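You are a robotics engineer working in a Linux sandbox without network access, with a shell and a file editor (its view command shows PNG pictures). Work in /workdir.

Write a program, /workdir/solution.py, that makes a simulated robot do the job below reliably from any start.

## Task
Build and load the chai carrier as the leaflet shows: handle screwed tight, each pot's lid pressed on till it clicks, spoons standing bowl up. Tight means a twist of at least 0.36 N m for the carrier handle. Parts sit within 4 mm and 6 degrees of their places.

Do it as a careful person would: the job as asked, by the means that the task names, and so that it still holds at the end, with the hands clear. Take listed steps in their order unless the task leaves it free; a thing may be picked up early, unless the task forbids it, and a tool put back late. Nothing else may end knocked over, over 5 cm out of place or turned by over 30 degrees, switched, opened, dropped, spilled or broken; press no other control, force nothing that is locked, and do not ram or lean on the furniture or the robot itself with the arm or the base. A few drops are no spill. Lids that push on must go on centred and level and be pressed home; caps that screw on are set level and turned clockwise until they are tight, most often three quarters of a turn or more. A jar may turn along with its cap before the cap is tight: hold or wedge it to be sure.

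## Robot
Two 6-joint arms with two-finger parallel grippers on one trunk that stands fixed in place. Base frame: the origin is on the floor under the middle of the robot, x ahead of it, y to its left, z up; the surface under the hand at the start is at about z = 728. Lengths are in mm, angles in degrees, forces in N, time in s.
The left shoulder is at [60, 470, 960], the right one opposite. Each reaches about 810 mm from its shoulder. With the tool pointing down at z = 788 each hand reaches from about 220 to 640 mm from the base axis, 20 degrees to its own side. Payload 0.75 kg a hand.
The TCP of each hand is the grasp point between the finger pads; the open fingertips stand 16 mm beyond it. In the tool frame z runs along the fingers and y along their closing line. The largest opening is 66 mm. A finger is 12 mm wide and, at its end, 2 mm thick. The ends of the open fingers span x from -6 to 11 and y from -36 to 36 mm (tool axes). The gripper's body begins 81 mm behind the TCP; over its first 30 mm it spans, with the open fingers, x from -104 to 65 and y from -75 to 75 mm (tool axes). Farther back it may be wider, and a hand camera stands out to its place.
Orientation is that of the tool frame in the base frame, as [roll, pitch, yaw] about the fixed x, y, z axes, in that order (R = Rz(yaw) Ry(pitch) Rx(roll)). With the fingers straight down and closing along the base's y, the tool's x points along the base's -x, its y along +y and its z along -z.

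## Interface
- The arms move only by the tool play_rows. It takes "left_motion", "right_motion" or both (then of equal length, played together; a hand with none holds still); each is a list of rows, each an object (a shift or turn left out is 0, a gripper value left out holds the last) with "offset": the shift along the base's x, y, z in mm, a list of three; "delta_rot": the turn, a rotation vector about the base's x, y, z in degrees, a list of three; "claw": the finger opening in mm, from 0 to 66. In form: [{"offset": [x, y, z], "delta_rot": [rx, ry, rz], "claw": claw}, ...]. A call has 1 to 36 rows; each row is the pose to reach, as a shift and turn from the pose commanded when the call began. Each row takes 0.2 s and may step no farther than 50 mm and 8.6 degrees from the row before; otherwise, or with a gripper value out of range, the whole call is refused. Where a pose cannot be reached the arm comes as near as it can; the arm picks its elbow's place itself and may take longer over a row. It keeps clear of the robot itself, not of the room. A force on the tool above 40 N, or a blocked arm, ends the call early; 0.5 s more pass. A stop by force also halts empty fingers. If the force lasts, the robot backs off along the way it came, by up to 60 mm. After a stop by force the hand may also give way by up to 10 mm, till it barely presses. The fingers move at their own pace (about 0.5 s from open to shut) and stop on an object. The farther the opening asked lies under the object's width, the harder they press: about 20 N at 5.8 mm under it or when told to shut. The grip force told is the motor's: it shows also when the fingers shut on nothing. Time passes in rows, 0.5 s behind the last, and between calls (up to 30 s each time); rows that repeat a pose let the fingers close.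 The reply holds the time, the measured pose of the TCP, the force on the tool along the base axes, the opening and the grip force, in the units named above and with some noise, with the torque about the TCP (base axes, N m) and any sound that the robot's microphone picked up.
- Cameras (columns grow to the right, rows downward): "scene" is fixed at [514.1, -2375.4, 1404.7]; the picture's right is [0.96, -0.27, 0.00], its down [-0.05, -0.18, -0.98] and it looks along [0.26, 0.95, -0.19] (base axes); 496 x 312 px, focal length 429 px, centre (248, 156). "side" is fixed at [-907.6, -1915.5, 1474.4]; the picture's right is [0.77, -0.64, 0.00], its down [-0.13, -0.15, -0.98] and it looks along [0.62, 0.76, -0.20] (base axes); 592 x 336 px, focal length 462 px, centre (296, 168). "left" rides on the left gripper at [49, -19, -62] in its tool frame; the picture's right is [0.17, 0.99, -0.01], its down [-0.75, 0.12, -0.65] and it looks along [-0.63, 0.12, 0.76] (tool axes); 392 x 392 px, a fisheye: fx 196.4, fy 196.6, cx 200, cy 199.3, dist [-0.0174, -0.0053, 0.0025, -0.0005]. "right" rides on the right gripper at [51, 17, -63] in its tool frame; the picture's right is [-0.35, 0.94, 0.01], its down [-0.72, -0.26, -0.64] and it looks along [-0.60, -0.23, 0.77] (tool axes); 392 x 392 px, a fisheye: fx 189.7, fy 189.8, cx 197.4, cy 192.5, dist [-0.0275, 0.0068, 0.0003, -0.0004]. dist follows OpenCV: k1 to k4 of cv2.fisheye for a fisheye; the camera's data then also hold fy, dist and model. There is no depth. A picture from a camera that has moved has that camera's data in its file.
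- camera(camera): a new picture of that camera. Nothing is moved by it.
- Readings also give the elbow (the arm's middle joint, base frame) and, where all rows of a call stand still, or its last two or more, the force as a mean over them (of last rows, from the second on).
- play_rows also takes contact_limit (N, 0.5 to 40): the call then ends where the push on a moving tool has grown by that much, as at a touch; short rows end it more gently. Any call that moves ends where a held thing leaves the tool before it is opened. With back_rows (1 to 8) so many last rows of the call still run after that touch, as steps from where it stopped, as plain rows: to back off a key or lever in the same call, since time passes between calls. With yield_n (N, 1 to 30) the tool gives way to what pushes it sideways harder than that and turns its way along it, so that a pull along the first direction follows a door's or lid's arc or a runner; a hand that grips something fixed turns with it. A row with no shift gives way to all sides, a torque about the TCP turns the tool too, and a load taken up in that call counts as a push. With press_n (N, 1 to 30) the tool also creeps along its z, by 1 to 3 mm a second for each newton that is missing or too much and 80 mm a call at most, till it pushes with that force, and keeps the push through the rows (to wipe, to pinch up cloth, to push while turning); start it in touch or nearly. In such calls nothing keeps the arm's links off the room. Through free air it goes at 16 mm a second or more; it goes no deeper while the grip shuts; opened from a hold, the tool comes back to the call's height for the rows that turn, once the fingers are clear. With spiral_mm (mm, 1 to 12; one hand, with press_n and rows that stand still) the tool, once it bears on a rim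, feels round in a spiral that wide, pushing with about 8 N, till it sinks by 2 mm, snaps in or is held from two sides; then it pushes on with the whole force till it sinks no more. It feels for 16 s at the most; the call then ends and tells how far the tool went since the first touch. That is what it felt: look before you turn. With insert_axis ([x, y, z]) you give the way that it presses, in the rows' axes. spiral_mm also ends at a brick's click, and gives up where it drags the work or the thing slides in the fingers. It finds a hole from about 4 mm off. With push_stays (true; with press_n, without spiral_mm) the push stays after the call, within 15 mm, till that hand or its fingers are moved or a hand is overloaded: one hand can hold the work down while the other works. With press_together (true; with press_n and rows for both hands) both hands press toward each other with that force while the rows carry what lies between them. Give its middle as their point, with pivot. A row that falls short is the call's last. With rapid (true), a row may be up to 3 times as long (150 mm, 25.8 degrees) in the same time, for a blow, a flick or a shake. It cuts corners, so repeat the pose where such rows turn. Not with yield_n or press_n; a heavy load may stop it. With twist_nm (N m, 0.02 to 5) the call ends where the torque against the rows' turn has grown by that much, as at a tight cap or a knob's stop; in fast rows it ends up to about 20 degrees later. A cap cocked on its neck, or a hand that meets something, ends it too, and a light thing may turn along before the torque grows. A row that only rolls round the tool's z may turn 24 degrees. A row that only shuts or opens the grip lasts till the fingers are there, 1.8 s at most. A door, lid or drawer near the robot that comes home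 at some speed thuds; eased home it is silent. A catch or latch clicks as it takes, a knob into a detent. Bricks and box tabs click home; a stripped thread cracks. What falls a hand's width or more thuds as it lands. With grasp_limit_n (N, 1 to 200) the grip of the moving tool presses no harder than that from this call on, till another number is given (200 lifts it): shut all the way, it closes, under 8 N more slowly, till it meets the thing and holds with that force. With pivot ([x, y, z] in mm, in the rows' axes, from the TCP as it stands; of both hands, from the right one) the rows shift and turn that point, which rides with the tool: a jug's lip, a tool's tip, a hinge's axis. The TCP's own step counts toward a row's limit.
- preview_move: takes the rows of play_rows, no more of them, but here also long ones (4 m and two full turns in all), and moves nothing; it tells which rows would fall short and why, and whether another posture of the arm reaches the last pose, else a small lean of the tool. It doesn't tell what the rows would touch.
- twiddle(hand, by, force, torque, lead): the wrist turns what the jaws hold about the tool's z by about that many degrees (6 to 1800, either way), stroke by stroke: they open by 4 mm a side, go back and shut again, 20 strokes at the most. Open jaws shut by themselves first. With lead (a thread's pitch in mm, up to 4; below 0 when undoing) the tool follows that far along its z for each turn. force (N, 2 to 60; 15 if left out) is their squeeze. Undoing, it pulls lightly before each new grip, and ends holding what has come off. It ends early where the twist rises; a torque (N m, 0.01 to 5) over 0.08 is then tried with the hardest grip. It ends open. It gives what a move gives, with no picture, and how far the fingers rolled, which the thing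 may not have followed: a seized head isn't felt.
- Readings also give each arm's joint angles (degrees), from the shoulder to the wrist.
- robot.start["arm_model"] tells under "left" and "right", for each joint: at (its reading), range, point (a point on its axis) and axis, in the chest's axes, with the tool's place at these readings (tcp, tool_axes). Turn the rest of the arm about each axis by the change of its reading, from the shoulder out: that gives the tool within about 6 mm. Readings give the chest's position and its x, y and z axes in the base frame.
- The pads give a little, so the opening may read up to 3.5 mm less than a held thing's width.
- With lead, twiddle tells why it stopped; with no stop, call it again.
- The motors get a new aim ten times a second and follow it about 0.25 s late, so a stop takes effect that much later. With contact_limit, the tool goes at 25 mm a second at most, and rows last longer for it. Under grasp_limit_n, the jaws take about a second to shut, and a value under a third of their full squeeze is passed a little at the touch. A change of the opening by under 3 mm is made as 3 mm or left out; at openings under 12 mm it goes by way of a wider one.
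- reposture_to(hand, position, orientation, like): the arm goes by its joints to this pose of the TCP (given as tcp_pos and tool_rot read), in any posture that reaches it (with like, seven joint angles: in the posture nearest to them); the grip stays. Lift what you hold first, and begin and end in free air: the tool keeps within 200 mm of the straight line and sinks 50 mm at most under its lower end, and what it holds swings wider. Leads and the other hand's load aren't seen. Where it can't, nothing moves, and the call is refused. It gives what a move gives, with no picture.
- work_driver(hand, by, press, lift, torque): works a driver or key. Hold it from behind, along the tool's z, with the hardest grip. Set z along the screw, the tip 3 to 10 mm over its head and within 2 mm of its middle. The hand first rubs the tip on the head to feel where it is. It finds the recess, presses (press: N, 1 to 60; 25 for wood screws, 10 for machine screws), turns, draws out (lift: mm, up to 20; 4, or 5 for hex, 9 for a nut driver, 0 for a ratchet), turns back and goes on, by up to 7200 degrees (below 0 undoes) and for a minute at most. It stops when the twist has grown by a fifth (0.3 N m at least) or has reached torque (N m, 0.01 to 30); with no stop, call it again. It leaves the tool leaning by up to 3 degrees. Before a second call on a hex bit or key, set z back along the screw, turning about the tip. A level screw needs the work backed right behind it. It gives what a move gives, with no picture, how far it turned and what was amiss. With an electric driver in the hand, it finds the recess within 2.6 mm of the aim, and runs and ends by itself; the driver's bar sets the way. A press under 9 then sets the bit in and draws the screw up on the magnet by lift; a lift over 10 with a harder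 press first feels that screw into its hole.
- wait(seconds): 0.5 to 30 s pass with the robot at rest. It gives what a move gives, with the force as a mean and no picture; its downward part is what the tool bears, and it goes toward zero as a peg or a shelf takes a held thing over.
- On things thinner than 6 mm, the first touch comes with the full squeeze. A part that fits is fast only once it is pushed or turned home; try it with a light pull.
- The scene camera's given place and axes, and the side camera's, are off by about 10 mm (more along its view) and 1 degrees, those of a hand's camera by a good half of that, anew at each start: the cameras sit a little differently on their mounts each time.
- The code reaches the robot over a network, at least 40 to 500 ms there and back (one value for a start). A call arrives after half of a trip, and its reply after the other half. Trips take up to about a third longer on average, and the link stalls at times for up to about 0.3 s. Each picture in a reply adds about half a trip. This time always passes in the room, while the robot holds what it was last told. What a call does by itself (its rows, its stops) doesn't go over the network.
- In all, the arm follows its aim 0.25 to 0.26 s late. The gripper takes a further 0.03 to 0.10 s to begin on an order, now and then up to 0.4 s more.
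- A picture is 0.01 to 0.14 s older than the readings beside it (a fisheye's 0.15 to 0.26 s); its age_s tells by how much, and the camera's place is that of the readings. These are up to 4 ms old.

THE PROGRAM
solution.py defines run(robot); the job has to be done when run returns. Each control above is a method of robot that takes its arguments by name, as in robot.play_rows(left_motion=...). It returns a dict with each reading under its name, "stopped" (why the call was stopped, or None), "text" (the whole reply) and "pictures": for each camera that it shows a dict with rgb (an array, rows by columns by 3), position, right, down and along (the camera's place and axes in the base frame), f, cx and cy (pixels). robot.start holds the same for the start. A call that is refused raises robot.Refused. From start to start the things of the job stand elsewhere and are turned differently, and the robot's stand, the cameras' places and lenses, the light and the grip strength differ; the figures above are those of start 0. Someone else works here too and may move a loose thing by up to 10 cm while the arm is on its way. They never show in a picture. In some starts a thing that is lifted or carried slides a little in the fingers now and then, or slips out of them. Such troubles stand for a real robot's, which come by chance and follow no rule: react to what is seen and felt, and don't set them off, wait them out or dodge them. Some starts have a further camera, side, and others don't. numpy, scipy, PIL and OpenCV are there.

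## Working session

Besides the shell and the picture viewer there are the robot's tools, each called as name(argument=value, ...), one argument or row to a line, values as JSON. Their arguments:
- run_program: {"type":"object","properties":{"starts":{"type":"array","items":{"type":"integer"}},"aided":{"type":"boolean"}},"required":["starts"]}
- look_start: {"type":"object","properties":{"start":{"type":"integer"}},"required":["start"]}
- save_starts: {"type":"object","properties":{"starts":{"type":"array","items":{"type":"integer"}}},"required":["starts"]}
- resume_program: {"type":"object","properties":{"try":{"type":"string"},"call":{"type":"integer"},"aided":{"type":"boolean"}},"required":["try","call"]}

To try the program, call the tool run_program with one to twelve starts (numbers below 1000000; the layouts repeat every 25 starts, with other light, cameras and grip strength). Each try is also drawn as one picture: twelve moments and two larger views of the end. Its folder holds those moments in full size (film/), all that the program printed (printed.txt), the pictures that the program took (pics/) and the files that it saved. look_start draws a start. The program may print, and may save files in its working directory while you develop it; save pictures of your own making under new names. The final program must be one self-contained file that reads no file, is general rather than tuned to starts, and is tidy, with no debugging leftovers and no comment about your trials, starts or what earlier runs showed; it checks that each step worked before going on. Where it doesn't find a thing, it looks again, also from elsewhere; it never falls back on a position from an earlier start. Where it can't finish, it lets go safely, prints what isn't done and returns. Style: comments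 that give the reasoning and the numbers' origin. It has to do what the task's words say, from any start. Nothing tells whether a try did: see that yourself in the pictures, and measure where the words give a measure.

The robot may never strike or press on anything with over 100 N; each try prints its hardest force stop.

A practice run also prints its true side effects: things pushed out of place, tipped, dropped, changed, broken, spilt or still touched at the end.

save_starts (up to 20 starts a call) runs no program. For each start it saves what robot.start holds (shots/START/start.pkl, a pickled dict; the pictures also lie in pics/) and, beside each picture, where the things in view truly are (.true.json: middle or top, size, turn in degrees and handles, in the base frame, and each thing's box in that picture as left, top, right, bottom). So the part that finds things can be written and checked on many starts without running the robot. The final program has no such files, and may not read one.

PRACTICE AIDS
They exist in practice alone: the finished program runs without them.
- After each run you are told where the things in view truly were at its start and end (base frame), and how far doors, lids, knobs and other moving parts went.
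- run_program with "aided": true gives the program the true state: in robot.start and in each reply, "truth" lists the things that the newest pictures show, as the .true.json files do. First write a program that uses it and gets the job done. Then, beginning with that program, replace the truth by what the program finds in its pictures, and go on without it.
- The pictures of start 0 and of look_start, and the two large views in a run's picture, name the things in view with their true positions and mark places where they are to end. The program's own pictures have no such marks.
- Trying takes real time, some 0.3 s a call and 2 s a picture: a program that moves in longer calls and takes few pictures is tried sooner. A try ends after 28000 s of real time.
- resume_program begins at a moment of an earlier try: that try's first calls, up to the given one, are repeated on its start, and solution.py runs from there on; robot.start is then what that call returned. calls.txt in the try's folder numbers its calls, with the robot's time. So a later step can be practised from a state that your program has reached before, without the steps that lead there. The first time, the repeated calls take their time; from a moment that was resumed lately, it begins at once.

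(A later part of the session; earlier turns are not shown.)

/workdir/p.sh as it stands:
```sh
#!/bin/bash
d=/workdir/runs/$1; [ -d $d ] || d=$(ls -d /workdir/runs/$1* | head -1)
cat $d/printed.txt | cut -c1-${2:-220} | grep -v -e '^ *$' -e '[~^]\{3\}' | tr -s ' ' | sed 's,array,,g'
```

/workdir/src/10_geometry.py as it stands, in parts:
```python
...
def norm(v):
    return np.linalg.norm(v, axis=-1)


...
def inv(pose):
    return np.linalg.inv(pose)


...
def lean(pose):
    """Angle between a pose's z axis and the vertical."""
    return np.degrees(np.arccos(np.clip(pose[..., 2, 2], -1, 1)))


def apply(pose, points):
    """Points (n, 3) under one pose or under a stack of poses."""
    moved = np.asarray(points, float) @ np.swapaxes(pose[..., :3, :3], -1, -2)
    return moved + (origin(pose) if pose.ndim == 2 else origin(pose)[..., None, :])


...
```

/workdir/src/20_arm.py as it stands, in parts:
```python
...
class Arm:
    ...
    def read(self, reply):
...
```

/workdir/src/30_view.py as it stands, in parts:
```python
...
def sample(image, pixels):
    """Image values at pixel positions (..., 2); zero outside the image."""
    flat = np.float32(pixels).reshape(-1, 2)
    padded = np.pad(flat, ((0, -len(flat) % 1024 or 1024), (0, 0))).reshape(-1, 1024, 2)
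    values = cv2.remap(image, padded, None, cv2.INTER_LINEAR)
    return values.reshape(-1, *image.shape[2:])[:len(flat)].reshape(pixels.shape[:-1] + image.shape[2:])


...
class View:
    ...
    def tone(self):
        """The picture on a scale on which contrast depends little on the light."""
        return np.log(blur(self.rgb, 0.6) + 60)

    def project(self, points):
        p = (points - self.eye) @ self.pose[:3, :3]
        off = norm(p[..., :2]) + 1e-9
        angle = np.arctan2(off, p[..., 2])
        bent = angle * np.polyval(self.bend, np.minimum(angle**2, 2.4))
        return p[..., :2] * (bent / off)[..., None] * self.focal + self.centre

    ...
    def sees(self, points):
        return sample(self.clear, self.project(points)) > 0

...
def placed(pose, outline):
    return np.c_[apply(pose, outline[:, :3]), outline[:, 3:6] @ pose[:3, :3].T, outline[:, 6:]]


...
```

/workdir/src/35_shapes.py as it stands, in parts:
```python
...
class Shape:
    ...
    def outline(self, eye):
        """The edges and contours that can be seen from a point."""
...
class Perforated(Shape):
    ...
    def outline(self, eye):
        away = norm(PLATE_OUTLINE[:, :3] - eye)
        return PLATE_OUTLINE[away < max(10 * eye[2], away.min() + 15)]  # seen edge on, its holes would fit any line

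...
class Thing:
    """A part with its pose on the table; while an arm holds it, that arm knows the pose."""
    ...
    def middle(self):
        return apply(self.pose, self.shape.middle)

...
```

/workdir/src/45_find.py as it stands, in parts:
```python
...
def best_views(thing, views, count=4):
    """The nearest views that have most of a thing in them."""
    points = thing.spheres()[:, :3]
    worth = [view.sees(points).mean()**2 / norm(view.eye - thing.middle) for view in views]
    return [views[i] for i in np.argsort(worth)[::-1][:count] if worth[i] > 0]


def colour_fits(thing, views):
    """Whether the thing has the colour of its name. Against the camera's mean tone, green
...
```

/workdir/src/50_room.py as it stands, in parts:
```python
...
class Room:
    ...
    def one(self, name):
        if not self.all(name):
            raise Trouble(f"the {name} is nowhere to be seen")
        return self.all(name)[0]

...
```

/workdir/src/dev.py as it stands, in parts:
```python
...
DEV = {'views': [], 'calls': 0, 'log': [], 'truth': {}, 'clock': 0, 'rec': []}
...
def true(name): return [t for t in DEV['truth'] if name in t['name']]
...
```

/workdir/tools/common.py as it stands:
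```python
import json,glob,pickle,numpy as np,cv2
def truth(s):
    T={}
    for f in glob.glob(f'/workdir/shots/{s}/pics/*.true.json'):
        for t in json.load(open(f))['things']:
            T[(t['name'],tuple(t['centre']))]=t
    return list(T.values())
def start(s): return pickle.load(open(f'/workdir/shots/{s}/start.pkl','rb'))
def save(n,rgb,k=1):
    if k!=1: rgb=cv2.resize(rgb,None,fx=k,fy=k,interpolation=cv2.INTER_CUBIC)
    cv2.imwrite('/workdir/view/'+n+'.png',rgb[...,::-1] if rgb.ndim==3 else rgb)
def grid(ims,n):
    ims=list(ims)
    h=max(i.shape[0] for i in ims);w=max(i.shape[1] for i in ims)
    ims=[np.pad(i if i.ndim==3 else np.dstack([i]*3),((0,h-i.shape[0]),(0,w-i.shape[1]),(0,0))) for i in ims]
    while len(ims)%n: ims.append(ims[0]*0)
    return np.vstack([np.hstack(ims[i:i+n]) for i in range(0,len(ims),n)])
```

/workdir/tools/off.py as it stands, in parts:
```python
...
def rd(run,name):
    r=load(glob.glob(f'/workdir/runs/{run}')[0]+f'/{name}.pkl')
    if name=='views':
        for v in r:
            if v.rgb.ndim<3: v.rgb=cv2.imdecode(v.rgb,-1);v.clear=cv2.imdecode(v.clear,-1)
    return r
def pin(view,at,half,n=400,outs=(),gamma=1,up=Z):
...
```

```bash
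cd /workdir; cat src/50_room.py; cat src/dev.py
```

```text
# --------------------------------------------------------------------------------------
# What stands where, and ways through it.
# --------------------------------------------------------------------------------------
# The rest of the hand in tool axes, as convex pieces (from the task's figures and from
# pictures of one hand by the other): the fingers' rail, the wrist, the bracket on its back.
HAND_BODY = [box((-30, 25), (-75, 75), (-76, -102)), box((-32, 28), (-30, 30), (-100, -215)),
             box((-104, -30), (-23, 23), (-88, -137))]
CAMERA_BODY = box((-14, 14), (-14, 14), (3, -20))  # in the camera's axes
# The robot's own deck, where rows are cut short: it ends at x = 180 and z = 840.
DECK = np.vstack([rod([x, -600, 820], [x, 600, 820], 21, 15) for x in (160, 125)]
                 + [spheres(box([100], (-470, 470), [860]), 70)])
# A way leaves each of its ends by one of these steps aside, and then by one of the rises.
SIDESTEPS = [0 * Z, *[far * heading(angle) + 15 * Z for far in (35, 75) for angle in range(0, 360, 45)]]
KEPT_LEVEL = ("pot", "plate")  # one would spill, the other swing in the fingers
RISES = (0, 50, 100, 160, 220)


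def hand_pieces(arm):
    return HAND_BODY + [apply(arm.told_mount, CAMERA_BODY)]


def clearance(poses, pieces, obstacles, floor=-np.inf):
    """Least gap between the convex pieces, at each of the poses, and the spheres or the
    floor. Gaps over 30 mm are not told apart."""
    if len(poses) > 300:  # in lots, to spare memory
        return np.concatenate([clearance(lot, pieces, obstacles, floor)
                               for lot in np.array_split(poses, len(poses) // 300 + 1)])
    gap = np.full(len(poses), 30.0)
    for piece in pieces if len(poses) else []:
        corners = apply(poses, piece)
        gap = np.minimum(gap, corners[..., 2].min(1) - floor)
        reach = obstacles[:, 3:] + 30
        near = obstacles[np.all((obstacles[:, :3] + reach > corners.min((0, 1)))
                                & (obstacles[:, :3] - reach < corners.max((0, 1))), 1)]
        apart = cdist(corners.mean(1), near[:, :3]) - near[:, 3] - norm(piece - piece.mean(0)).max()
        i, j = np.nonzero(apart < gap[:, None])
        local = np.einsum("nij,ni->nj", poses[i, :3, :3], near[j, :3] - origin(poses)[i])
        faces = faces_of(piece)
        np.minimum.at(gap, i, (local @ faces[:, :3].T + faces[:, 3]).max(1) - near[j, 3])
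    return gap


class Room:
    """The table and everything on it, as spheres that the hands keep away from."""

    def __init__(self, robot):
        self.arms = [Arm(robot, "left"), Arm(robot, "right")]
        self.arms[1].partner, self.arms[0].partner = self.arms
        self.table = TABLE_ABOUT
        # Till the table has been surveyed, nothing goes lower than the tallest part stands.
        self.floor = TABLE_ABOUT + 160
        self.centre = None  # the spot of the table where the ring plate lay
        self.ground = None  # the sides of the patch of table that the parts stood on
        self.things, self.fixtures = [], [DECK]
        self.wanted = dict(STOCK)  # how many of each thing there have to be
        self.homes = {}  # where the things stood that are moved only for a while
        self.in_work = None  # the thing that was handled last
        self.failed = []  # tool poses at which something went wrong

    def all(self, name):
        return [thing for thing in self.things if thing.name == name]

    def one(self, name):
        if not self.all(name):
            raise Trouble(f"the {name} is nowhere to be seen")
        return self.all(name)[0]

    def loose(self, name):
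        return [thing for thing in self.all(name) if thing.seat is None]

    def carrier(self):
        return [thing for thing in self.things if thing.seat is not None or thing.kind == "base"]

    def top_of_carrier(self):
        return self.one("plate" if any(thing.kind == "plate" for thing in self.carrier()) else "base")

    def nearest_arm(self, point):
        return min(self.arms, key=lambda arm: norm(origin(arm.shoulder) - point))

    def resting(self):
        return [thing for thing in self.things if all(thing is not arm.held for arm in self.arms)]

    def obstacles(self, ignore=()):
        return np.vstack([t.spheres() for t in self.resting() if t not in ignore] + self.fixtures)

    def body_of(self, arm):
        """An arm's hand, forearm and load, as an obstacle to the other arm."""
        wrist = apply(arm.pose, -HAND * Z)
        parts = [spheres(apply(arm.pose, np.vstack(finger_pieces(arm.width) + hand_pieces(arm))), 12),
                 rod(apply(arm.pose, -70 * Z), wrist, 35, 25), rod(wrist, arm.reply[arm.side + "_elbow"], 45, 40)]
        if arm.held:
            arm.held.pose = arm.pose @ arm.in_hand
            parts.append(arm.held.spheres())
        return np.vstack(parts)

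    def home(self, arm):
        """Out to the arm's own side, high over the table and out of the other's way."""
        return arm.solve(aimed(origin(arm.nominal) + [300, -60 * arm.sign, 50], -12 * arm.sign, 10))[0]

    def raised(self, arm, q, rise):
        """The way straight up from a posture, drawn in toward the shoulder where it must be."""
        pose = arm.true_pose(q)
        for back in (0, 0.3, 0.6, 1.0) if rise else ():
            path = arm.straight(shift(rise * (Z - back * heading(arm.outward(origin(pose))))) @ pose, q, 20)
            if path is not None:
                return path
        return []

    def route(self, arm, goal):
        """Motor angles that lead to a posture without touching anything, or None."""
        pieces = finger_pieces(arm.width) + hand_pieces(arm)
        if arm.held:
            pieces += [apply(arm.in_hand, piece) for piece in arm.held.shape.pieces]
        obstacles = np.vstack([self.obstacles(), self.body_of(arm.partner)])
        ends = arm.true_pose(np.array([arm.q, goal]))
        end_gaps = clearance(ends, pieces, obstacles, self.floor)
        if end_gaps[1] < -3:
            return None
        rises = RISES
        if arm.held and arm.held.kind == "plate" and np.abs(goal - arm.q).max() > 25:
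            rises = RISES[3:]  # should it sag on the way, its far edge drops by up to 80 mm

        def lack(path):
            """How much of its safe distance a path lacks at the worst; 1 is a touch."""
            path = np.array(path)
            poses = arm.true_pose(np.vstack([path, (path[1:] + path[:-1]) / 2]))
            if np.abs(np.diff(path, axis=0)).max(initial=0) > 31 or self.spills(arm, poses):
                return np.inf
            # 22 mm allows for sag and cut corners; near the ends, what they leave will do.
            away = cdist(origin(poses), origin(ends))
            need = np.minimum(22, (np.minimum(end_gaps - 2, 10) + 0.12 * np.maximum(away - 40, 0)).min(1))
            # Away from the ends, stay over the glasses too: one may have been moved.
            aside = cdist(origin(poses)[:, :2], origin(ends)[:, :2]).min(1)
            floor = np.maximum(self.floor, self.table + 80 * (aside > 80))
            return max(0, ((need - clearance(poses, pieces, obstacles, floor)) / np.maximum(need, 5)).max())

        def exits(q, steps):
            """The best way out to each height."""
            legs = [[q] + leg for step in steps
                    for leg in [arm.straight(shift(step) @ arm.true_pose(q), q, 12)] if leg]
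            legs = [leg for leg in legs if lack(leg) < 0.6] or [[q]]
            return [min((leg + self.raised(arm, leg[-1], rise) for leg in legs), key=lack) for rise in rises]

        best = (0.6, None)
        for steps, via in ((SIDESTEPS[:1], []), (SIDESTEPS, []), (SIDESTEPS, [self.home(arm)])):
            if not via:
                lasts = exits(goal, steps)
                pairs = [(first, last[::-1]) for first in exits(arm.q, steps) for last in lasts]
            for path, last in sorted(pairs, key=lambda pair: len(pair[0] + pair[1])):
                for q in via + last[:1]:
                    path = path + self.sweep(arm, path[-1], q)
                path = path + last[1:]
                best = min(best, (lack(path), path[1:]), key=lambda pair: pair[0])
                if best[0] < 0.1:
                    return best[1]
        note('tight route', best[0])  #DEV
        return best[1]

    def spills(self, arm, poses):
        return arm.held and arm.held.kind in KEPT_LEVEL and \
            lean(poses @ arm.in_hand).max() > lean(arm.pose @ arm.in_hand) + 12

    def sweep(self, arm, start, goal):
        """Evenly from one posture to another, with what is held kept level if it has to be."""
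        count = int(np.max(np.abs(goal - start) / [3.5, 3.5, 4.5, 7, 6, 7])) + 1
        path = np.linspace(start, goal, count + 1)[1:]
        if arm.held and arm.held.kind in KEPT_LEVEL:
            ups = np.linspace(*axis_of(arm.true_pose(np.array([start, goal])) @ arm.in_hand), count + 1)[1:]
            for q, up in zip(path, unit(ups)):
                wrist = arm.true_pose(q) @ shift(-HAND * Z)
                righting = np.degrees(np.cross(axis_of(wrist @ arm.in_hand), up)) @ wrist[:3, :3]
                upright, ok = arm.solve(wrist @ twist(np.r_[0, 0, 0, righting]) @ shift(HAND * Z))
                if ok:
                    q[:] = upright
        return list(path)

    def travel(self, arm, goal):
        path = self.route(arm, goal)
        if path is None:
            self.failed.append(arm.true_pose(goal))
            raise Trouble(f"no free way for the {arm.side} arm")
        arm.extra_trail *= 0.7
        stopped = arm.follow(path)
        if stopped:
            raise Trouble(f"the {arm.side} arm was stopped on its way: {stopped}")
        miss = untwist(inv(arm.true_pose(goal)) @ arm.pose)
        arm.command_known &= norm(miss[:3]) < 6 and norm(miss[3:]) < 1  # what friction can explain
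        arm.fix_command()
        if norm(origin(arm.pose) - origin(arm.true_pose(goal))) > 14:
            raise Trouble(f"the {arm.side} arm is held up at {origin(arm.pose).round()}")

    def is_parked(self, arm):
        return norm(origin(arm.pose) - origin(arm.true_pose(self.home(arm)))) < 30

    def park(self, arm):
        if not self.is_parked(arm):
            self.travel(arm, self.home(arm))

    def look_at(self, arm, point, swing=0, tilt=5, away=210):
        """Take a picture of a spot, from about `away` with the least tilt that the arm can
        reach. Gives it in a list, which is empty if there is no way there."""
        if not arm.partner.held:
            self.park(arm.partner)
        for more in (0, 50, 100):
            tilts = np.arange(tilt, 62, 4.0)
            q, ok = arm.solve(aimed(point, arm.outward(point) + swing, tilts)
                              @ shift(np.outer(away + more + tilts, [0.08, 0, -1])))
            for goal in q[ok][:4:3]:
                if clearance(arm.true_pose(goal[None]), finger_pieces(arm.width) + hand_pieces(arm),
                             self.obstacles(), self.floor) > 12 and self.route(arm, goal) is not None:
                    self.travel(arm, goal)
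                    return [arm.look()]
        return []


# ---------------- development only ----------------
import pickle, time, traceback, sys, io
np.set_printoptions(precision=1, suppress=True, linewidth=220)
DEV = {'views': [], 'calls': 0, 'log': [], 'truth': {}, 'clock': 0, 'rec': []}
def _fmt(a): return round(float(a), 2) if isinstance(a, (float, np.floating)) else a
def note(*a): print(f"[{DEV['calls']}/{len(DEV['views'])}]", *map(_fmt, a))
def record(tag, *a): DEV['rec'].append((tag, DEV['calls'], len(DEV['views']), a))
class Spy:
    def __init__(s, robot): s._r = robot; s.start = robot.start; s.Refused = robot.Refused
    def __getattr__(s, name):
        f = getattr(s._r, name)
        def call(**kw):
            r = f(**kw); DEV['calls'] += 1
            DEV.update({k: v for k, v in r.items() if k.endswith(('_tcp_pos', '_grip_force'))})
            if 'truth' in r:
                for t in r['truth']:
                    old = [o for o in DEV['truth'] if o['name'] == t['name'] and all(norm(np.subtract(o['centre'], n['centre'])) > 9 for n in r['truth'] if n['name'] == t['name'])]
                    d = [round(norm(np.subtract(DEV[a + '_tcp_pos'], t['centre']))) for a in ('left', 'right')]
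                    held = any(DEV[a + '_grip_force'] > 5 and k < (130 + 120 * ('slide_carrier' in [f.name for f in traceback.extract_stack()])) for a, k in zip(('left', 'right'), d))
                    if old and not held and not ('spoon' in t['name'] and t['tilt'] < 8 and min(d) < 50) and 'slide_carrier' not in [f.name for f in traceback.extract_stack()] and not DEV.get('quiet') and all(norm(np.subtract(o['centre'], t['centre'])) > 9 for o in DEV['truth'] if o['name'] == t['name']):
                        note('!!MOVED', t['name'], old[0]['centre'], t['centre'], t['tilt'], 'hands', d)
                DEV['truth'] = r['truth']
            DEV['clock'] = r.get('clock', DEV['clock'])
            DEV['log'].append((DEV['calls'], name, kw, {k: v for k, v in r.items() if k not in ('pictures',)}))
            extra = {k: v for k, v in r.items() if not k.startswith(('left_', 'right_', 'chest', 'head', 'left joints', 'right joints')) and k not in ('text', 'truth', 'pictures', 'clock', 'taken', 'stops so far') and v}
            if extra: note('   robot says', extra)
            return r
        return call
_look = Arm.look
def _devlook(self):
    v = _look(self); v.index = len(DEV['views']); v.truth = DEV['truth']; v.call = DEV['calls']; c = copy.copy(v); c.rgb = cv2.imencode('.png', v.rgb)[1]; c.clear = cv2.imencode('.png', v.clear)[1]; DEV['views'].append(c); return v
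Arm.look = _devlook
_follow = Arm.follow
def _devfollow(self, path, **o):
    q0 = self.q.copy(); r = _follow(self, path, **o)
    record('follow', self.side, q0, np.array(path), self.q.copy(), self.aim(), self.sense.copy(), self.command_known, r, getattr(self.held, 'name', None)); return r
Arm.follow = _devfollow
def feel(a): return np.r_[a.reply[a.side + '_wrist_force']], 100 * np.r_[a.reply[a.side + '_torque']], a.width, a.reply[a.side + '_grip_force']
View.__getstate__ = lambda s: {k: v for k, v in s.__dict__.items() if k != 'tone'}
class _P(pickle.Pickler):
    def persistent_id(s, o):
        if isinstance(o, Spy): return 'ROBOT'
        if isinstance(o, type) and globals().get(o.__name__) is o and o.__module__ == Arm.__module__: return o.__name__
def dump(name, obj):
    with open(name, 'wb') as f: _P(f).dump(obj)
def load(name, robot=None):
    class U(pickle.Unpickler):
        def persistent_load(s, pid): return robot if pid == 'ROBOT' else globals()[pid]
    return U(open(name, 'rb')).load()
RESUME = None
DEV['step'] = 0
def checkpoint(room):
    dump(f'ck_{DEV["step"]}.pkl', (DEV['calls'], room)); note('CHECKPOINT', DEV['step'], 'clock', DEV['clock']); DEV['step'] += 1
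    if DEV['step'] > DEV.get('last', 99): raise SystemExit
def resume(robot, room, steps):
    if not RESUME: return room, steps
    DEV['calls'], room = load(f'/workdir/runs/{RESUME[0]}/ck_{RESUME[1]}.pkl', robot); DEV['step'] = RESUME[1] + 1
    if isinstance(room, tuple): room = room[0]; room.homes = {'rest': room.rest_home, 'base': room.base_home}; room.wanted = dict(STOCK, rest=1); room.in_work = None
    for t in room.things: t.shape = SHAPES[t.kind]
    room.arms[1].partner, room.arms[0].partner = room.arms
    return room, steps[DEV['step']:]
def rel(name, spot=None):
    "true pose relative to the base"
    b = true('base')
    if not b: return None
    b = b[0]; B = shift([*b['centre'][:2], b['foot_top_z'][0]]) @ turn(2, wrap(b['yaw'] + 90, 180) - 90)
    r = [(apply(inv(B), t['centre'])[:2], t['foot_top_z'][0] - b['foot_top_z'][0], t['tilt']) for t in true(name) if t['name'].endswith(name)]
    return [x for x in r if spot is None or norm(x[0] - np.array(spot)[:2]) < 30]
def stock_errors(room):
    out = []
    for t in room.things:
        T = [x for x in DEV['truth'] if x['name'].endswith(t.kind) and (t.name == t.kind or t.name.split()[0] in x['name'])]
        e = min([norm((t.middle - x['centre'])[:2]) for x in T], default=0)
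        if e > 10: out.append((t.name, t.middle, round(e)))
    return out
def true(name): return [t for t in DEV['truth'] if name in t['name']]
def tsay(name): return [(t['centre'], t['yaw'], t['tilt']) for t in true(name)]
_run = run
def run(robot):
    t0 = time.time(); DEV['truth'] = robot.start.get('truth', {})
    if RESUME: Room.__init__ = lambda *a: None
    try: _run(Spy(robot))
    except SystemExit: pass
    except Exception: print(traceback.format_exc())
    finally:
        dump('views.pkl', DEV['views']); dump('log.pkl', DEV['log']); dump('rec.pkl', DEV['rec'])
        import resource; print('real', round(time.time() - t0), 'MB', resource.getrusage(0).ru_maxrss // 1000, 'cpu', round(time.process_time())); print(' ' * 3000)
```

```bash
cd /workdir; ./p.sh 045_start63 220 | head -60; cat tools/off.py; cat tools/mock.py
```

```text
[47/20] calibration misfit [1.1 1.1 2.4 1.6 1.2 0.5 2.3 1.4 1.9 1.7 1.6 1.2 1.8 1. 1.3 0.9 1.8 2.1 0.6 1.7]
[84/38] spoon [-22. -0. 6.] 1.65 1.41
[84/38] spoon [22. -0. 6.] 1.66 1.52
[84/38] spoon [ 24.4 -74.6 6.4] 1.11 0.96
[84/38] spoon [-29.1 -51.4 6.4] 0.87 0.74
[84/38] missing [] [('handle', ([ 203. , -382.6, 796. ]), 122)]
[84/38] CHECKPOINT 0 clock 149.6
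[84/38] PLAN sleeve right True 1.91 34.98 34.72 [ 3.5 -1.3 27. ] [511.1 29.7 724.1]
[89/39] seen sleeve 0.62 [-5.8 -3.8 0. -0. 0. -0. ]
Trouble with the sleeve on the stud: the sleeve is not where it should be.
[89/39] TROUBLE at insert>fetch>pick>grasp>look_closely
[95/40] carrier 0.82 343 [ 0.8 0.6 -3. -0.4 -0.2 -0.2]
[102/43] looked again [('handle', ([ 203. , -382.6, 796. ]), 122)]
[102/43] PLAN sleeve right True 1.93 27.97 28.0 [-0.6 0.5 29.8] [511.7 28.9 721. ]
[105/44] seen sleeve 1.86 [-2.2 1.5 -0.2 -0. 0. -0. ]
[107/44] at [ 0.9 -0.4 -0.5 0.2 0.4 -0.2]
[108/44] width 21.0 [ 0.5 -0.8 -0.1 0.4 0.3 -0.2]
[110/45] hold sleeve 0.96 51 [ 0.4 -0.5 -1. 0. -0. -0. ] 21.0
[113/46] hold sleeve 0.98 51 [ 0.1 -0. -0.2 0. -0. -0. ] 21.0
[113/46] carrier 0.93 190 [-1.5 -0.8 -0.2 -0.3 0. 0.2]
[118/46] over [-0.5 -0.6 2.5]
[119/46] enter 1.0 [-0.3 0.2 -1.7] [-16.1 -15.7 4.5]
[120/46] enter 1.8 [ -3.1 -3.9 -13.8] [22.8 21.1 -5.8]
[123/46] down True [-0.1 -0.1 0.4] [(([0., 1.]), 5.0, 0)]
[126/47] carrier 0.93 174 [ 0.9 -2.1 -0.2 -0.2 0.1 0.2]
[126/47] INSPECT sleeve 1.85 1.9 0.57 [ 2.5 2.6 -1.5] 0.82 [(([0., 1.]), 5.0, 0)]
[126/47] CHECKPOINT 1 clock 254.3
[132/48] carrier 0.8 322 [-0.9 1.8 -3.1 -0.2 0.2 -0.2]
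[139/50] carrier 0.89 511 [ 0.2 -1. -0.4 -0.6 -0.2 -0.2]
[139/50] correction True [ 0.2 -1. 2.6 0. 0. -0.2]
[139/50] PLAN plate left True 2.53 16.0 16.0 [ 0. 43.8 2.6] [508.8 29.4 760.8]
[144/51] seen plate 1.91 [-0. -0. 0.3 -0. 0. -0. ]
[148/51] at [-0.3 0.3 -0.4 0. 0.1 0. ]
[149/51] width 47.2 [-0.2 0.4 -0.4 0.1 0.1 -0.1]
[152/52] hold plate 0.95 231 [ 1.6 0.2 -1.5 0.2 -11.5 -0. ] 47.2
[154/53] hold plate 0.9 240 [ 0.5 0.1 -0.5 0. -4.4 -0. ] 47.2
[158/54] carrier 0.7 322 [ 0.2 0.5 -2.6 -0.4 0.3 0.2]
[159/54] watched [ 0.3 -0.5 0.4 0. 0. 0.1] [([508.0, 24.0, 749.0], -88.0, 0)]
[163/55] hold plate 0.97 247 [ 0.7 -0. -0.6 -0. -6.1 -0. ] 47.2
[165/56] hold plate 1.0 248 [-0. -0. 0. -0.1 -0.2 -0. ] 47.2
[172/57] hold plate 0.96 247 [ 0. 0. -0.1 0. -0. -0. ] 47.2
[172/57] SINK 18.0 [-0.8 0.5 7.3] [ 0.3 0.8 7.4 0.6 -0.4 0. ] [(([-1., 0.]), 43.0, 1)]
[174/58] hold plate 0.93 247 [-0. 0. -0. -0. -0. -0.] 47.2
[174/58] SINK 10.0 [-0.4 -0. 0.9] [ 0.1 0.7 1.5 0.5 -0.1 0. ] [(([0., 0.]), 38.0, 0)]
[178/59] INSPECT plate 1.95 [-0.5 0.1 1.2 0.2 0. -0.2] [(([0., 0.]), 39.0, 0)]
[178/59] CHECKPOINT 2 clock 341.9
real 355 MB 394 cpu 42
import glob,sys,types,time
from common import *
np.set_printoptions(precision=2,suppress=True,linewidth=220)
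for f in sorted(glob.glob('/workdir/src/[0-9]*.py')): exec(compile(open(f).read(),f,'exec'))
class FakeRobot:
    def __init__(s,d): s.start=d
def over(view,outs=(),k=3,crop=None,mask=False,gamma=1):
    im=np.uint8((np.asarray(view.rgb)/255.)**gamma*255)
    if mask is not False:
        m=view.clear if mask is True else mask
        im=im.copy();im[(cv2.dilate(m,np.ones((3,3)))-m)>0]=(0,0,255)
    im=cv2.resize(im,None,fx=k,fy=k,interpolation=cv2.INTER_CUBIC)
    for o,col in zip(outs,[(0,255,0),(255,0,255),(0,255,255),(255,255,0)]*20):
        for u in view.project(np.asarray(o)[:,:3]): cv2.circle(im,tuple(np.int32(((u+.5)*k-.5)*8)),8,col,-1,cv2.LINE_AA,3)
    if crop is not None:
        c=np.int32(view.project(np.asarray(crop[0],float))*k);h=int(crop[1]*k);im=np.pad(im,((h,h),(h,h),(0,0)));c=np.clip(c,0,392*k).astype(int);im=im[c[1]:c[1]+2*h,c[0]:c[0]+2*h]
    return im[::-1,::-1]
exec(compile(open('/workdir/src/dev.py').read(),'/workdir/src/dev.py','exec'))
np.set_printoptions(precision=2,suppress=True,linewidth=220)
def rd(run,name):
    r=load(glob.glob(f'/workdir/runs/{run}')[0]+f'/{name}.pkl')
    if name=='views':
        for v in r:
            if v.rgb.ndim<3: v.rgb=cv2.imdecode(v.rgb,-1);v.clear=cv2.imdecode(v.clear,-1)
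    return r
def pin(view,at,half,n=400,outs=(),gamma=1,up=Z):
    "virtual pinhole picture looking at a point, +-half mm wide there"
    at=np.asarray(at,float);d=unit(at-view.eye);r=unit(np.cross(d,up));dn=np.cross(d,r)
    u,v=np.meshgrid(*[np.linspace(-half,half,n)]*2)
    px=view.project(at+u[...,None]*r+v[...,None]*dn)
    im=cv2.remap(view.rgb,np.float32(px),None,cv2.INTER_CUBIC);im=np.uint8((im/255.)**gamma*255)
    for o,col in zip(outs,[(0,255,0),(255,0,255),(0,255,255),(255,255,0)]*20):
        P=np.asarray(o)[:,:3]-view.eye;P=P/(P@d)[:,None]*norm(at-view.eye)
        for a,b in zip(P@r,P@dn): cv2.circle(im,(int((a/half+1)/2*(n-1)*8),int((b/half+1)/2*(n-1)*8)),8,col,-1,cv2.LINE_AA,3)
    return im
def wire(piece,n=8):
    h=ConvexHull(piece);E=set()
    for s,nb,eq in zip(h.simplices,h.neighbors,h.equations):
        for k in range(3):
            if eq[:3]@h.equations[nb[k]][:3]<.999: E.add(tuple(sorted(np.delete(s,k))))
    return np.vstack([np.linspace(piece[a],piece[b],n) for a,b in E])
def surveys(pat='0[01][923]_start*'):
    return sorted([d.split('/')[-2] for d in glob.glob(f'/workdir/runs/{pat}/ck_sur.pkl')],key=lambda d:int(d.split('start')[1]))
def sur(d):
    V=rd(d,'views');_,(room,plate,G)=rd(d,'ck_sur');DEV['truth']=V[-1].truth;return V,room,plate,G
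exec(open('/workdir/tools/off.py').read())
LOG=[];W={'w':0,'turn':0}
def note(*a): LOG.append(a)
def play(self,commands,claw=None,**o):
    self.command=commands[-1];q=self.aim()
    if len(commands)==1: W['turn']+=q[5]-self.q[5];self.q=self.q.copy();self.q[5]=q[5]
    if claw is not None: self.width=W['w'] if claw==0 else min(claw,66)
    self.reply=dict(self.reply);self.reply[self.side+'_torque']=[0,0,.7*(W['turn']>1480)];W['rows']+=len(commands);W['calls']+=1
def follow(self,path,effort=0.,**o):
    self.q=np.array(path[-1]);self.command=forward(self.nominal,self.q);self.heard+='click';W['rows']+=len(path)+1;W['calls']+=1
    self.reply=dict(self.reply);self.reply[self.side+'_elbow']=origin(self.shoulder@turn(2,self.q[0])@turn(1,self.q[1])@shift(UPPER_ARM))
class V0: index=0
Arm.play=play;Arm.follow=follow;Arm.look=lambda s:V0();Arm.fix_command=lambda s:None
def refit(t,*a,**k): t=copy.copy(t);t.merit=2;t.in_view=1;return t
def check_hold(room,arm): arm.held.pose=arm.pose@arm.in_hand;return V0()
def locate_carrier(*a): return True
def inspect(room,t,v): t.pose=room.one('base').pose@t.seat;W['w']=17
def search(name,*a,**k): return [Thing('rest',W['rest'])]
def find_bar(room,arm,h): stand_handle(room,h,46,heading(np.random.uniform(0,180)))
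def find_carrier(room,arm=None):
    if not look_round(room,room.one('base').middle,(0,),arm): print('NO VIEW')
def press_on(arm): pass
def take_stock(room,*a): room.things.append(Thing('rest',W['rest']))
_grasp=grasp
def grasp(room,plan): W['w']=plan.width;_grasp(room,plan);W['w']=17 if plan.thing.seat is not None else plan.width
import os
Arm.strength=lambda s:float(os.environ.get('GRIP',33))
_lift=lift_plate
def lift_plate(room,plan,sagging):
    _lift(room,plan,sagging)
    if sagging: plan.arm.move(shift(50*Z)@plan.arm.pose);plan.arm.in_hand=inv(plan.end_grip)
if os.environ.get('N'): STEPS[:]=STEPS[:int(os.environ['N'])]
ALL=[*range(25),27,28,30,55,38,63,64,40,68,46]
def load_room(s):
    d=surveys()[s%25];room=rd(d,'room')
    c=lambda s:np.array([t for t in truth(s) if t['name']=='carrier base'][0]['centre']);dv=(c(s)-c(s%25))*[1,1,0]
    for t in room.things: t.pose=shift(dv)@t.pose
    room.fixtures=[f+np.r_[dv,0] for f in room.fixtures];room.centre=room.centre+dv
    room.failed=[];room.homes={};room.wanted=dict(STOCK);room.floor=room.table;room.fixtures.append(DECK)
    for t in room.things: t.shape=SHAPES[t.kind];t.seat=None
    for a in room.arms: a.partner=room.arms[a is room.arms[0]];a.heard='';a.robot=types.SimpleNamespace(Refused=KeyError);a.extra_trail=np.zeros((2,6));a.effort=0
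    if not room.all('sleeve'): room.things.append(Thing('sleeve',shift([*[t for t in truth(20) if 'sleeve' in t['name']][0]['centre'][:2],room.table])))
    room.ground=ConvexHull(np.vstack([apply(t.pose,t.shape.corners)[:,:2] for t in room.things if t.name in STOCK])).equations
    W.update(rest=shift(-19*Z)@room.one('plate').pose,turn=0,rows=0,calls=0)
    if d.endswith('t21'): W['rest']=W['rest']@turn(2,18)
    return room
if __name__=='__main__':
  sel=eval(sys.argv[2]) if len(sys.argv)>2 else ALL
  for s in sel[int(sys.argv[1])::2]:
    room=load_room(s);d=f'start{s}';t0=time.time();LOG.clear();out=''
    class R: Refused=KeyError
    for what,step,*args in STEPS:
        for tries in range(3):
            try: step(room,*args);room.failed=[];break
            except Trouble as e:
                if not out: dump(f'/tmp/fail{d.split("start")[1]}.pkl',room)
                out+=f'[{what[:14]}: {e} @'+'>'.join(f.name for f in traceback.extract_tb(e.__traceback__)[2:])+'] '
                room.failed += [arm.pose for arm in room.arms if not room.is_parked(arm)];clear_hands(room)
        else: out+='FAIL';break
    P=[l for l in LOG if l[0]=='PLAN']
    print(d.split('start')[1],f"cpu{time.time()-t0:.0f} sim{W['rows']*.2+W['calls']*.8:.0f}",*[f"{l[1].split()[-1][:2]}{l[2][0]}{l[5]:.0f}/{l[6]:.0f}{'' if l[3] else '>'}:{l[4]:.1f}" for l in P if not l[3] or l[4]>4 or (l[1]=='plate' and len(STEPS)<3)],*[l[7].round() for l in P if l[1]=='plate' and len(STEPS)<3],*[f'gap{l[1]:.0f}' for l in LOG if l[0]=='tow gap'],*[f'push{l[1][0]}{l[2]:.1f}' for l in LOG if l[0]=='PUSH'],out,flush=True)
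```

```bash
cd /workdir/tools; cat > x.py <<'E'
exec(open('off.py').read())
d='045_start63'
V=rd(d,'views');R=rd(d,'rec');_,room=rd(d,'ck_0')
DEV['truth']=V[37].truth
print([t for t in DEV['truth'] if 'handle' in t['name'] or 'sleeve' in t['name']])
for r in R:
    if r[0]=='search' and r[3][0] in('handle','sleeve'):
        print(r[1],r[3][0],[(round(s,2),round(t.merit,2),t.middle.round(),round(lean(t.pose))) for s,t in r[3][1]])
th=true('handle')[0]['centre']
h=room.one('handle')
ims=[]
for p in (np.array(th),h.middle):
    vs=sorted([v for v in V[20:38] if v.sees(p[None])[0]],key=lambda v:norm(v.eye-p))[:3]
    print([v.index for v in vs])
    ims+=[pin(v,p,130,400,[placed(h.pose,h.shape.outline(apply(inv(h.pose),v.eye)))]) for v in vs]
s=room.one('sleeve')
ims+=[pin(V[i],s.middle,70,400,[placed(s.pose,s.shape.outline(apply(inv(s.pose),V[i].eye)))]) for i in (38,41,43)]
save('a',grid(ims,3))
E
python3 x.py
```

```text
[{'name': 'spacer sleeve', 'centre': [428.0, -342.0, 738.0], 'size': [22.0, 22.0, 34.0], 'yaw': -170.0, 'tilt': 0, 'foot_top_z': [721.0, 755.0]}, {'name': 'carrier handle', 'centre': [225.0, -263.0, 734.0], 'size': [80.0, 26.0, 142.0], 'yaw': 159.0, 'tilt': 89, 'foot_top_z': [714.0, 755.0]}]
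84 handle [(np.float64(1.4), 1.39, array([ 203., -383.,  796.]), 5), (np.float64(1.4), 1.44, array([ 227., -261.,  735.]), 89), (np.float64(0.93), 0.92, array([ 316., -486.,  795.]), 3), (np.float64(0.86), np.float64(1.14), array([ 703., -433.,  729.]), 89), (np.float64(0.85), np.float64(1.15), array([639., -57., 728.]), 92)]
84 sleeve [(np.float64(2.18), 1.87, array([509.,  30., 741.]), 0), (np.float64(0.9), np.float64(0.98), array([651., 147., 737.]), 0), (np.float64(0.47), np.float64(0.55), array([651.,  40., 737.]), 0), (np.float64(0.44), 0.55, array([ 168., -461.,  737.]), 0), (np.float64(0.39), 0.47, array([ 465., -451.,  737.]), 0)]
[27, 28]
[28]
```

View /workdir/view/a.png

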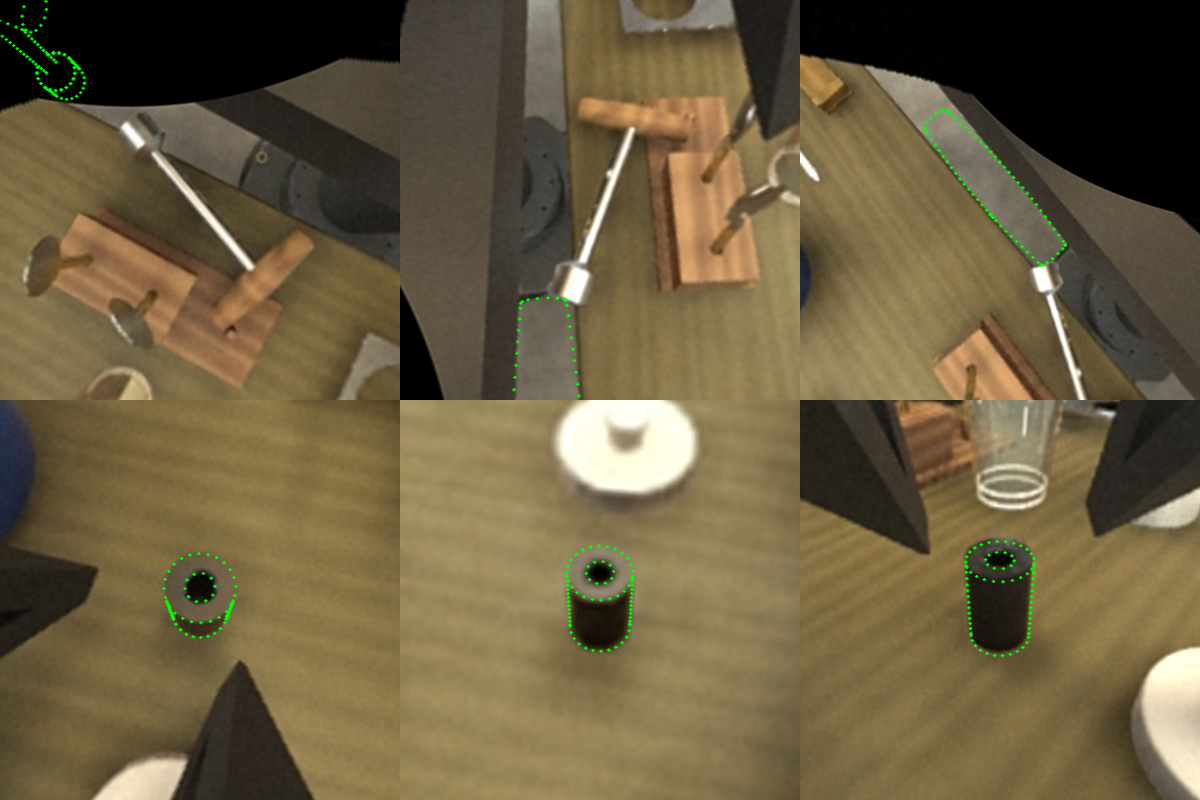

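```bash
cd /workdir/tools; cat > x.py <<'E'
exec(open('off.py').read())
import os
for d in sorted(glob.glob('/workdir/runs/0[34]*_start*')):
    d=d.split('/')[-1]
    if d<'036' or not os.path.exists(f'/workdir/runs/{d}/rec.pkl'): continue
    try: R=rd(d,'rec')
    except Exception as e: continue
    S=[r for r in R if r[0]=='seen' and r[3][1]=='sleeve']
    if not S: continue
    V=rd(d,'views')
    out=[]
    def tones(t,views):
        colour_fits(t,views);a=t.tone.mean()
        p=apply(t.pose,np.outer([34,33,32],Z))
        b=np.median(np.vstack([sample(v.tone,v.project(p))[v.sees(p)]-v.arm.grey for v in views]+[np.zeros(3)]),0).mean()
        return f'{a:.2f}/{b:.2f}'
    for r in S[:1]:
        out.append(tones(Thing('sleeve',r[3][2]),[V[r[3][0]]]))
    for r in R:
        if r[0]=='search' and r[3][0]=='sleeve':
            out+=['|']+[f'm{t.merit:.2f}:'+tones(t,best_views(t,V[20:r[2]])) for s,t in r[3][1][1:3]]
            break
    print(d,*out,flush=True)
E
python3 x.py; cat /tmp/mock.txt; sed -n 140,229p ../src/30_view.py
```

```text
037_start0 -0.34/-0.93 | m0.89:-0.34/-0.35 m0.64:-0.30/-0.43
037_start2 -0.78/-1.00 | m1.18:-0.47/0.00 m0.79:-0.34/-0.36
037_start3 -0.45/-0.96 | m0.85:-0.18/-0.01 m0.73:-0.18/-0.24
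038_start0 -0.35/-0.97 | m1.22:-0.15/-0.43 m0.95:-0.34/-0.31
038_start3 -0.42/-0.94 | m0.68:-0.31/-0.27 m0.66:-0.37/-0.36
038_start5 -0.58/-0.92 | m0.93:-0.26/-0.23 m0.00:-0.04/-0.27
038_start6 -0.78/-0.92 | m0.98:-0.36/-0.34 m0.65:-0.26/-0.31
038_start9 -0.30/-0.78 | m0.86:-0.42/0.00 m0.81:-0.45/-0.37
039_start10 -0.45/-0.94 | m0.87:-0.36/-0.56 m0.86:-0.27/0.00
039_start13 -0.36/-0.97 | m0.52:-0.47/-0.50 m0.00:0.48/0.46
039_start23 -0.61/-1.01 | m0.69:-0.57/-0.59 m0.44:-0.18/0.00
039_start7 -0.57/-1.11 | m1.19:-0.22/-0.15 m0.81:-0.21/-0.37
039_start8 -0.40/-0.97 | m1.04:-0.33/-0.23 m0.67:-0.17/-0.20
040_start0 -0.35/-0.99 | m0.86:-0.35/-0.30 m0.47:-0.21/-0.48
040_start12 -0.53/-1.02 | m0.98:-0.42/-0.43 m0.00:0.00/0.00
040_start13 -0.33/-1.00 | m0.54:-0.45/-0.46 m0.00:-0.23/-0.38
040_start14 -0.76/-0.89 | m0.98:-0.58/0.00 m0.55:-0.18/-0.67
040_start21 -0.36/-0.88 | m0.71:-0.36/0.00 m0.66:-0.36/-0.15
040_start24 -0.65/-0.99 | m0.70:-0.23/-0.17 m0.45:-0.21/-0.30
040_start7 -0.54/-1.09 | m1.21:-0.22/-0.17 m0.91:-0.22/-0.36
040_start8 -0.39/-0.98 | m1.12:-0.37/-0.45 m1.00:-0.33/-0.22
041_start0 -0.37/-0.94 | m1.03:-0.36/-0.30 m0.68:-0.42/0.00
041_start12 -0.54/-1.02 | m1.01:-0.44/-0.44 m0.00:0.00/0.00
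041_start13 -0.35/-1.00 | m0.51:-0.46/-0.50 m0.00:0.00/0.00
041_start26 -0.64/-0.95 | m0.74:-0.29/-0.30 m0.67:-0.46/-0.61
041_start28 -0.34/-0.89 | m0.96:-0.19/-0.37 m0.76:-0.18/-0.23
041_start38 -0.82/-0.99 | m0.60:-0.41/0.00 m0.00:-0.00/-0.34
041_start40 -0.36/-0.89 | m1.13:-0.22/-0.47 m0.79:-0.17/-0.30
041_start41 -0.33/-1.01 | m0.68:-0.47/0.00 m0.60:-0.35/-0.44
045_start0 -0.33/-0.96 | m1.35:-0.17/-0.46 m0.86:-0.33/-0.34
045_start12 -0.55/-1.01 | m0.97:-0.43/-0.44 m0.00:0.00/0.00
045_start28 -0.35/-0.92 | m0.75:-0.18/-0.25 m0.00:0.12/0.11
045_start31 -0.65/-0.75 | m0.59:-0.59/0.00 m0.58:-0.48/0.00
045_start32 -0.25/-0.90 | m1.15:-0.30/-0.30 m0.92:-0.18/-0.42
045_start35 -0.34/-0.93 | m1.11:-0.25/0.00 m1.10:-0.18/-0.10
045_start44 -0.40/-0.94 | m0.70:-0.30/-0.22 m0.00:0.06/-0.11
045_start63 -0.15/-0.10 | m0.98:-0.16/-0.39 m0.55:-0.14/-0.30

def ring(centre, radius, count, kind=STEP):
    """Outline of a level circle. An outline has a row (point, tangent, kind) per point."""
    out = heading(np.arange(count) * 360 / count)
    return np.c_[centre + radius * out, np.cross(Z, out), np.full(count, kind)]


def edge(a, b, count, kind=STEP):
    a, b = np.asarray(a, float), np.asarray(b, float)
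    part = (np.arange(count)[:, None] + 0.5) / count
    return np.c_[a + (b - a) * part, np.tile(unit(b - a), (count, 1)), np.full(count, kind)]


def rectangle(half_x, half_y, height, spacing=8):
    corners = [np.array([i * half_x, j * half_y, height]) for i, j in ((1, 1), (-1, 1), (-1, -1), (1, -1))]
    return np.vstack([edge(a, b, int(norm(b - a) / spacing) + 1)
                      for a, b in zip(corners, corners[1:] + corners[:1])])


def placed(pose, outline):
    return np.c_[apply(pose, outline[:, :3]), outline[:, 3:6] @ pose[:3, :3].T, outline[:, 6:]]


class Fit:
    """The pose at which a thing's outline lies on the edges in some views.

    outline(eye) gives the outline in the thing's own axes as seen from there. `slack` is
    how far the pose may plausibly be off the guess, along and about the axes of `about`.
    `share` tells how much of the visible outline found an edge within a pixel."""

    def __init__(self, outline, guess, views, slack, reaches=(6, 4, 3, 2, 2), screens=(), about=None):
        offset = np.eye(4) if about is None else inv(about) @ guess
        root = np.array([untwist(n) for n in offset @ NUDGES[1:] @ inv(offset)]) / 0.01 / np.maximum(slack, 0.01)
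        prior = root @ root.T
        self.pose = guess
        for reach in reaches:
            slopes, misses, weights, seen = [], [], [], []
            for view in views:
                local = outline(apply(inv(self.pose), view.eye))
                points = placed(self.pose, local)
                found, normal, weight, visible = view.find_edges(points, reach)
                for screen in screens:
                    visible = visible & ~screen.hides(points[:, :3], view.eye)
                nudged = self.pose @ NUDGES
                miss = ((view.project(apply(nudged, local[:, :3])) - found) * normal).sum(-1)
                slopes.append((miss[1:] - miss[0]).T / 0.01)
                misses.append(miss[0])
                weights.append(weight * visible)
                seen.append(visible)
            slope, miss, weight, seen = map(np.concatenate, (slopes, misses, weights, seen))
            drift, step = untwist(inv(guess) @ self.pose), np.zeros(6)
            for scale in np.array([1, 0.6, 0.4, 0.3, 0.3]) * reach:
                # Neighbouring points err together, so each counts as good to 1 px only.
                trust = weight / (1 + ((miss + slope @ step) / scale)**2)**2
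                self.firmness = slope.T @ (slope * trust[:, None])
                step = -np.linalg.solve(self.firmness + prior, slope.T @ (trust * miss) + prior @ drift)
            self.pose = self.pose @ twist(step)
        self.count, self.in_view = int(seen.sum()), seen.mean()
        self.share = float(weight @ (np.abs(miss + slope @ step) < 1)) / max(self.count, 1)
        self.doubt = np.sqrt(np.diag(np.linalg.inv(self.firmness + prior)))


NUDGES = np.array([twist(v) for v in np.vstack([np.zeros(6), 0.01 * np.eye(6)])])


def level_grid(x_range, y_range, cell):
    xs, ys = np.meshgrid(np.arange(*x_range, cell), np.arange(*y_range, cell), indexing="ij")
    return np.dstack([xs, ys, 0 * xs]).astype(float)


def edge_field(tone, clear, sigma=1.0, floor=0.03):
    """Edge direction at each pixel as (cos, sin) of twice its angle, scaled by a strength
    that saturates at 1, so that dark-on-light and light-on-dark count alike."""
    tone = blur(tone, sigma)
    d0, d1 = np.gradient(tone, axis=(0, 1))
    a, b, c = (d0 * d0).sum(2), (d1 * d1).sum(2), (d0 * d1).sum(2)
    clear = cv2.erode(np.uint8(clear), np.ones((3, 3)))
    return np.float32(np.dstack([a - b, 2 * c]) * (clear / (a + b + floor**2))[..., None])


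def circle_score(field, radius):
    """How much of a circle of that radius (cells) about each cell lies on edges along it."""
    span = np.arange(-int(radius) - 3, int(radius) + 4)
    i, j = np.meshgrid(span, span, indexing="ij")
    band = np.exp(-0.5 * (np.hypot(i, j) - radius)**2)
    angle = 2 * np.arctan2(j, i)
    return sum(cv2.filter2D(field[..., k], -1, np.float32(band * wave(angle) / band.sum()),
                            borderType=cv2.BORDER_CONSTANT) for k, wave in enumerate((np.cos, np.sin)))
```

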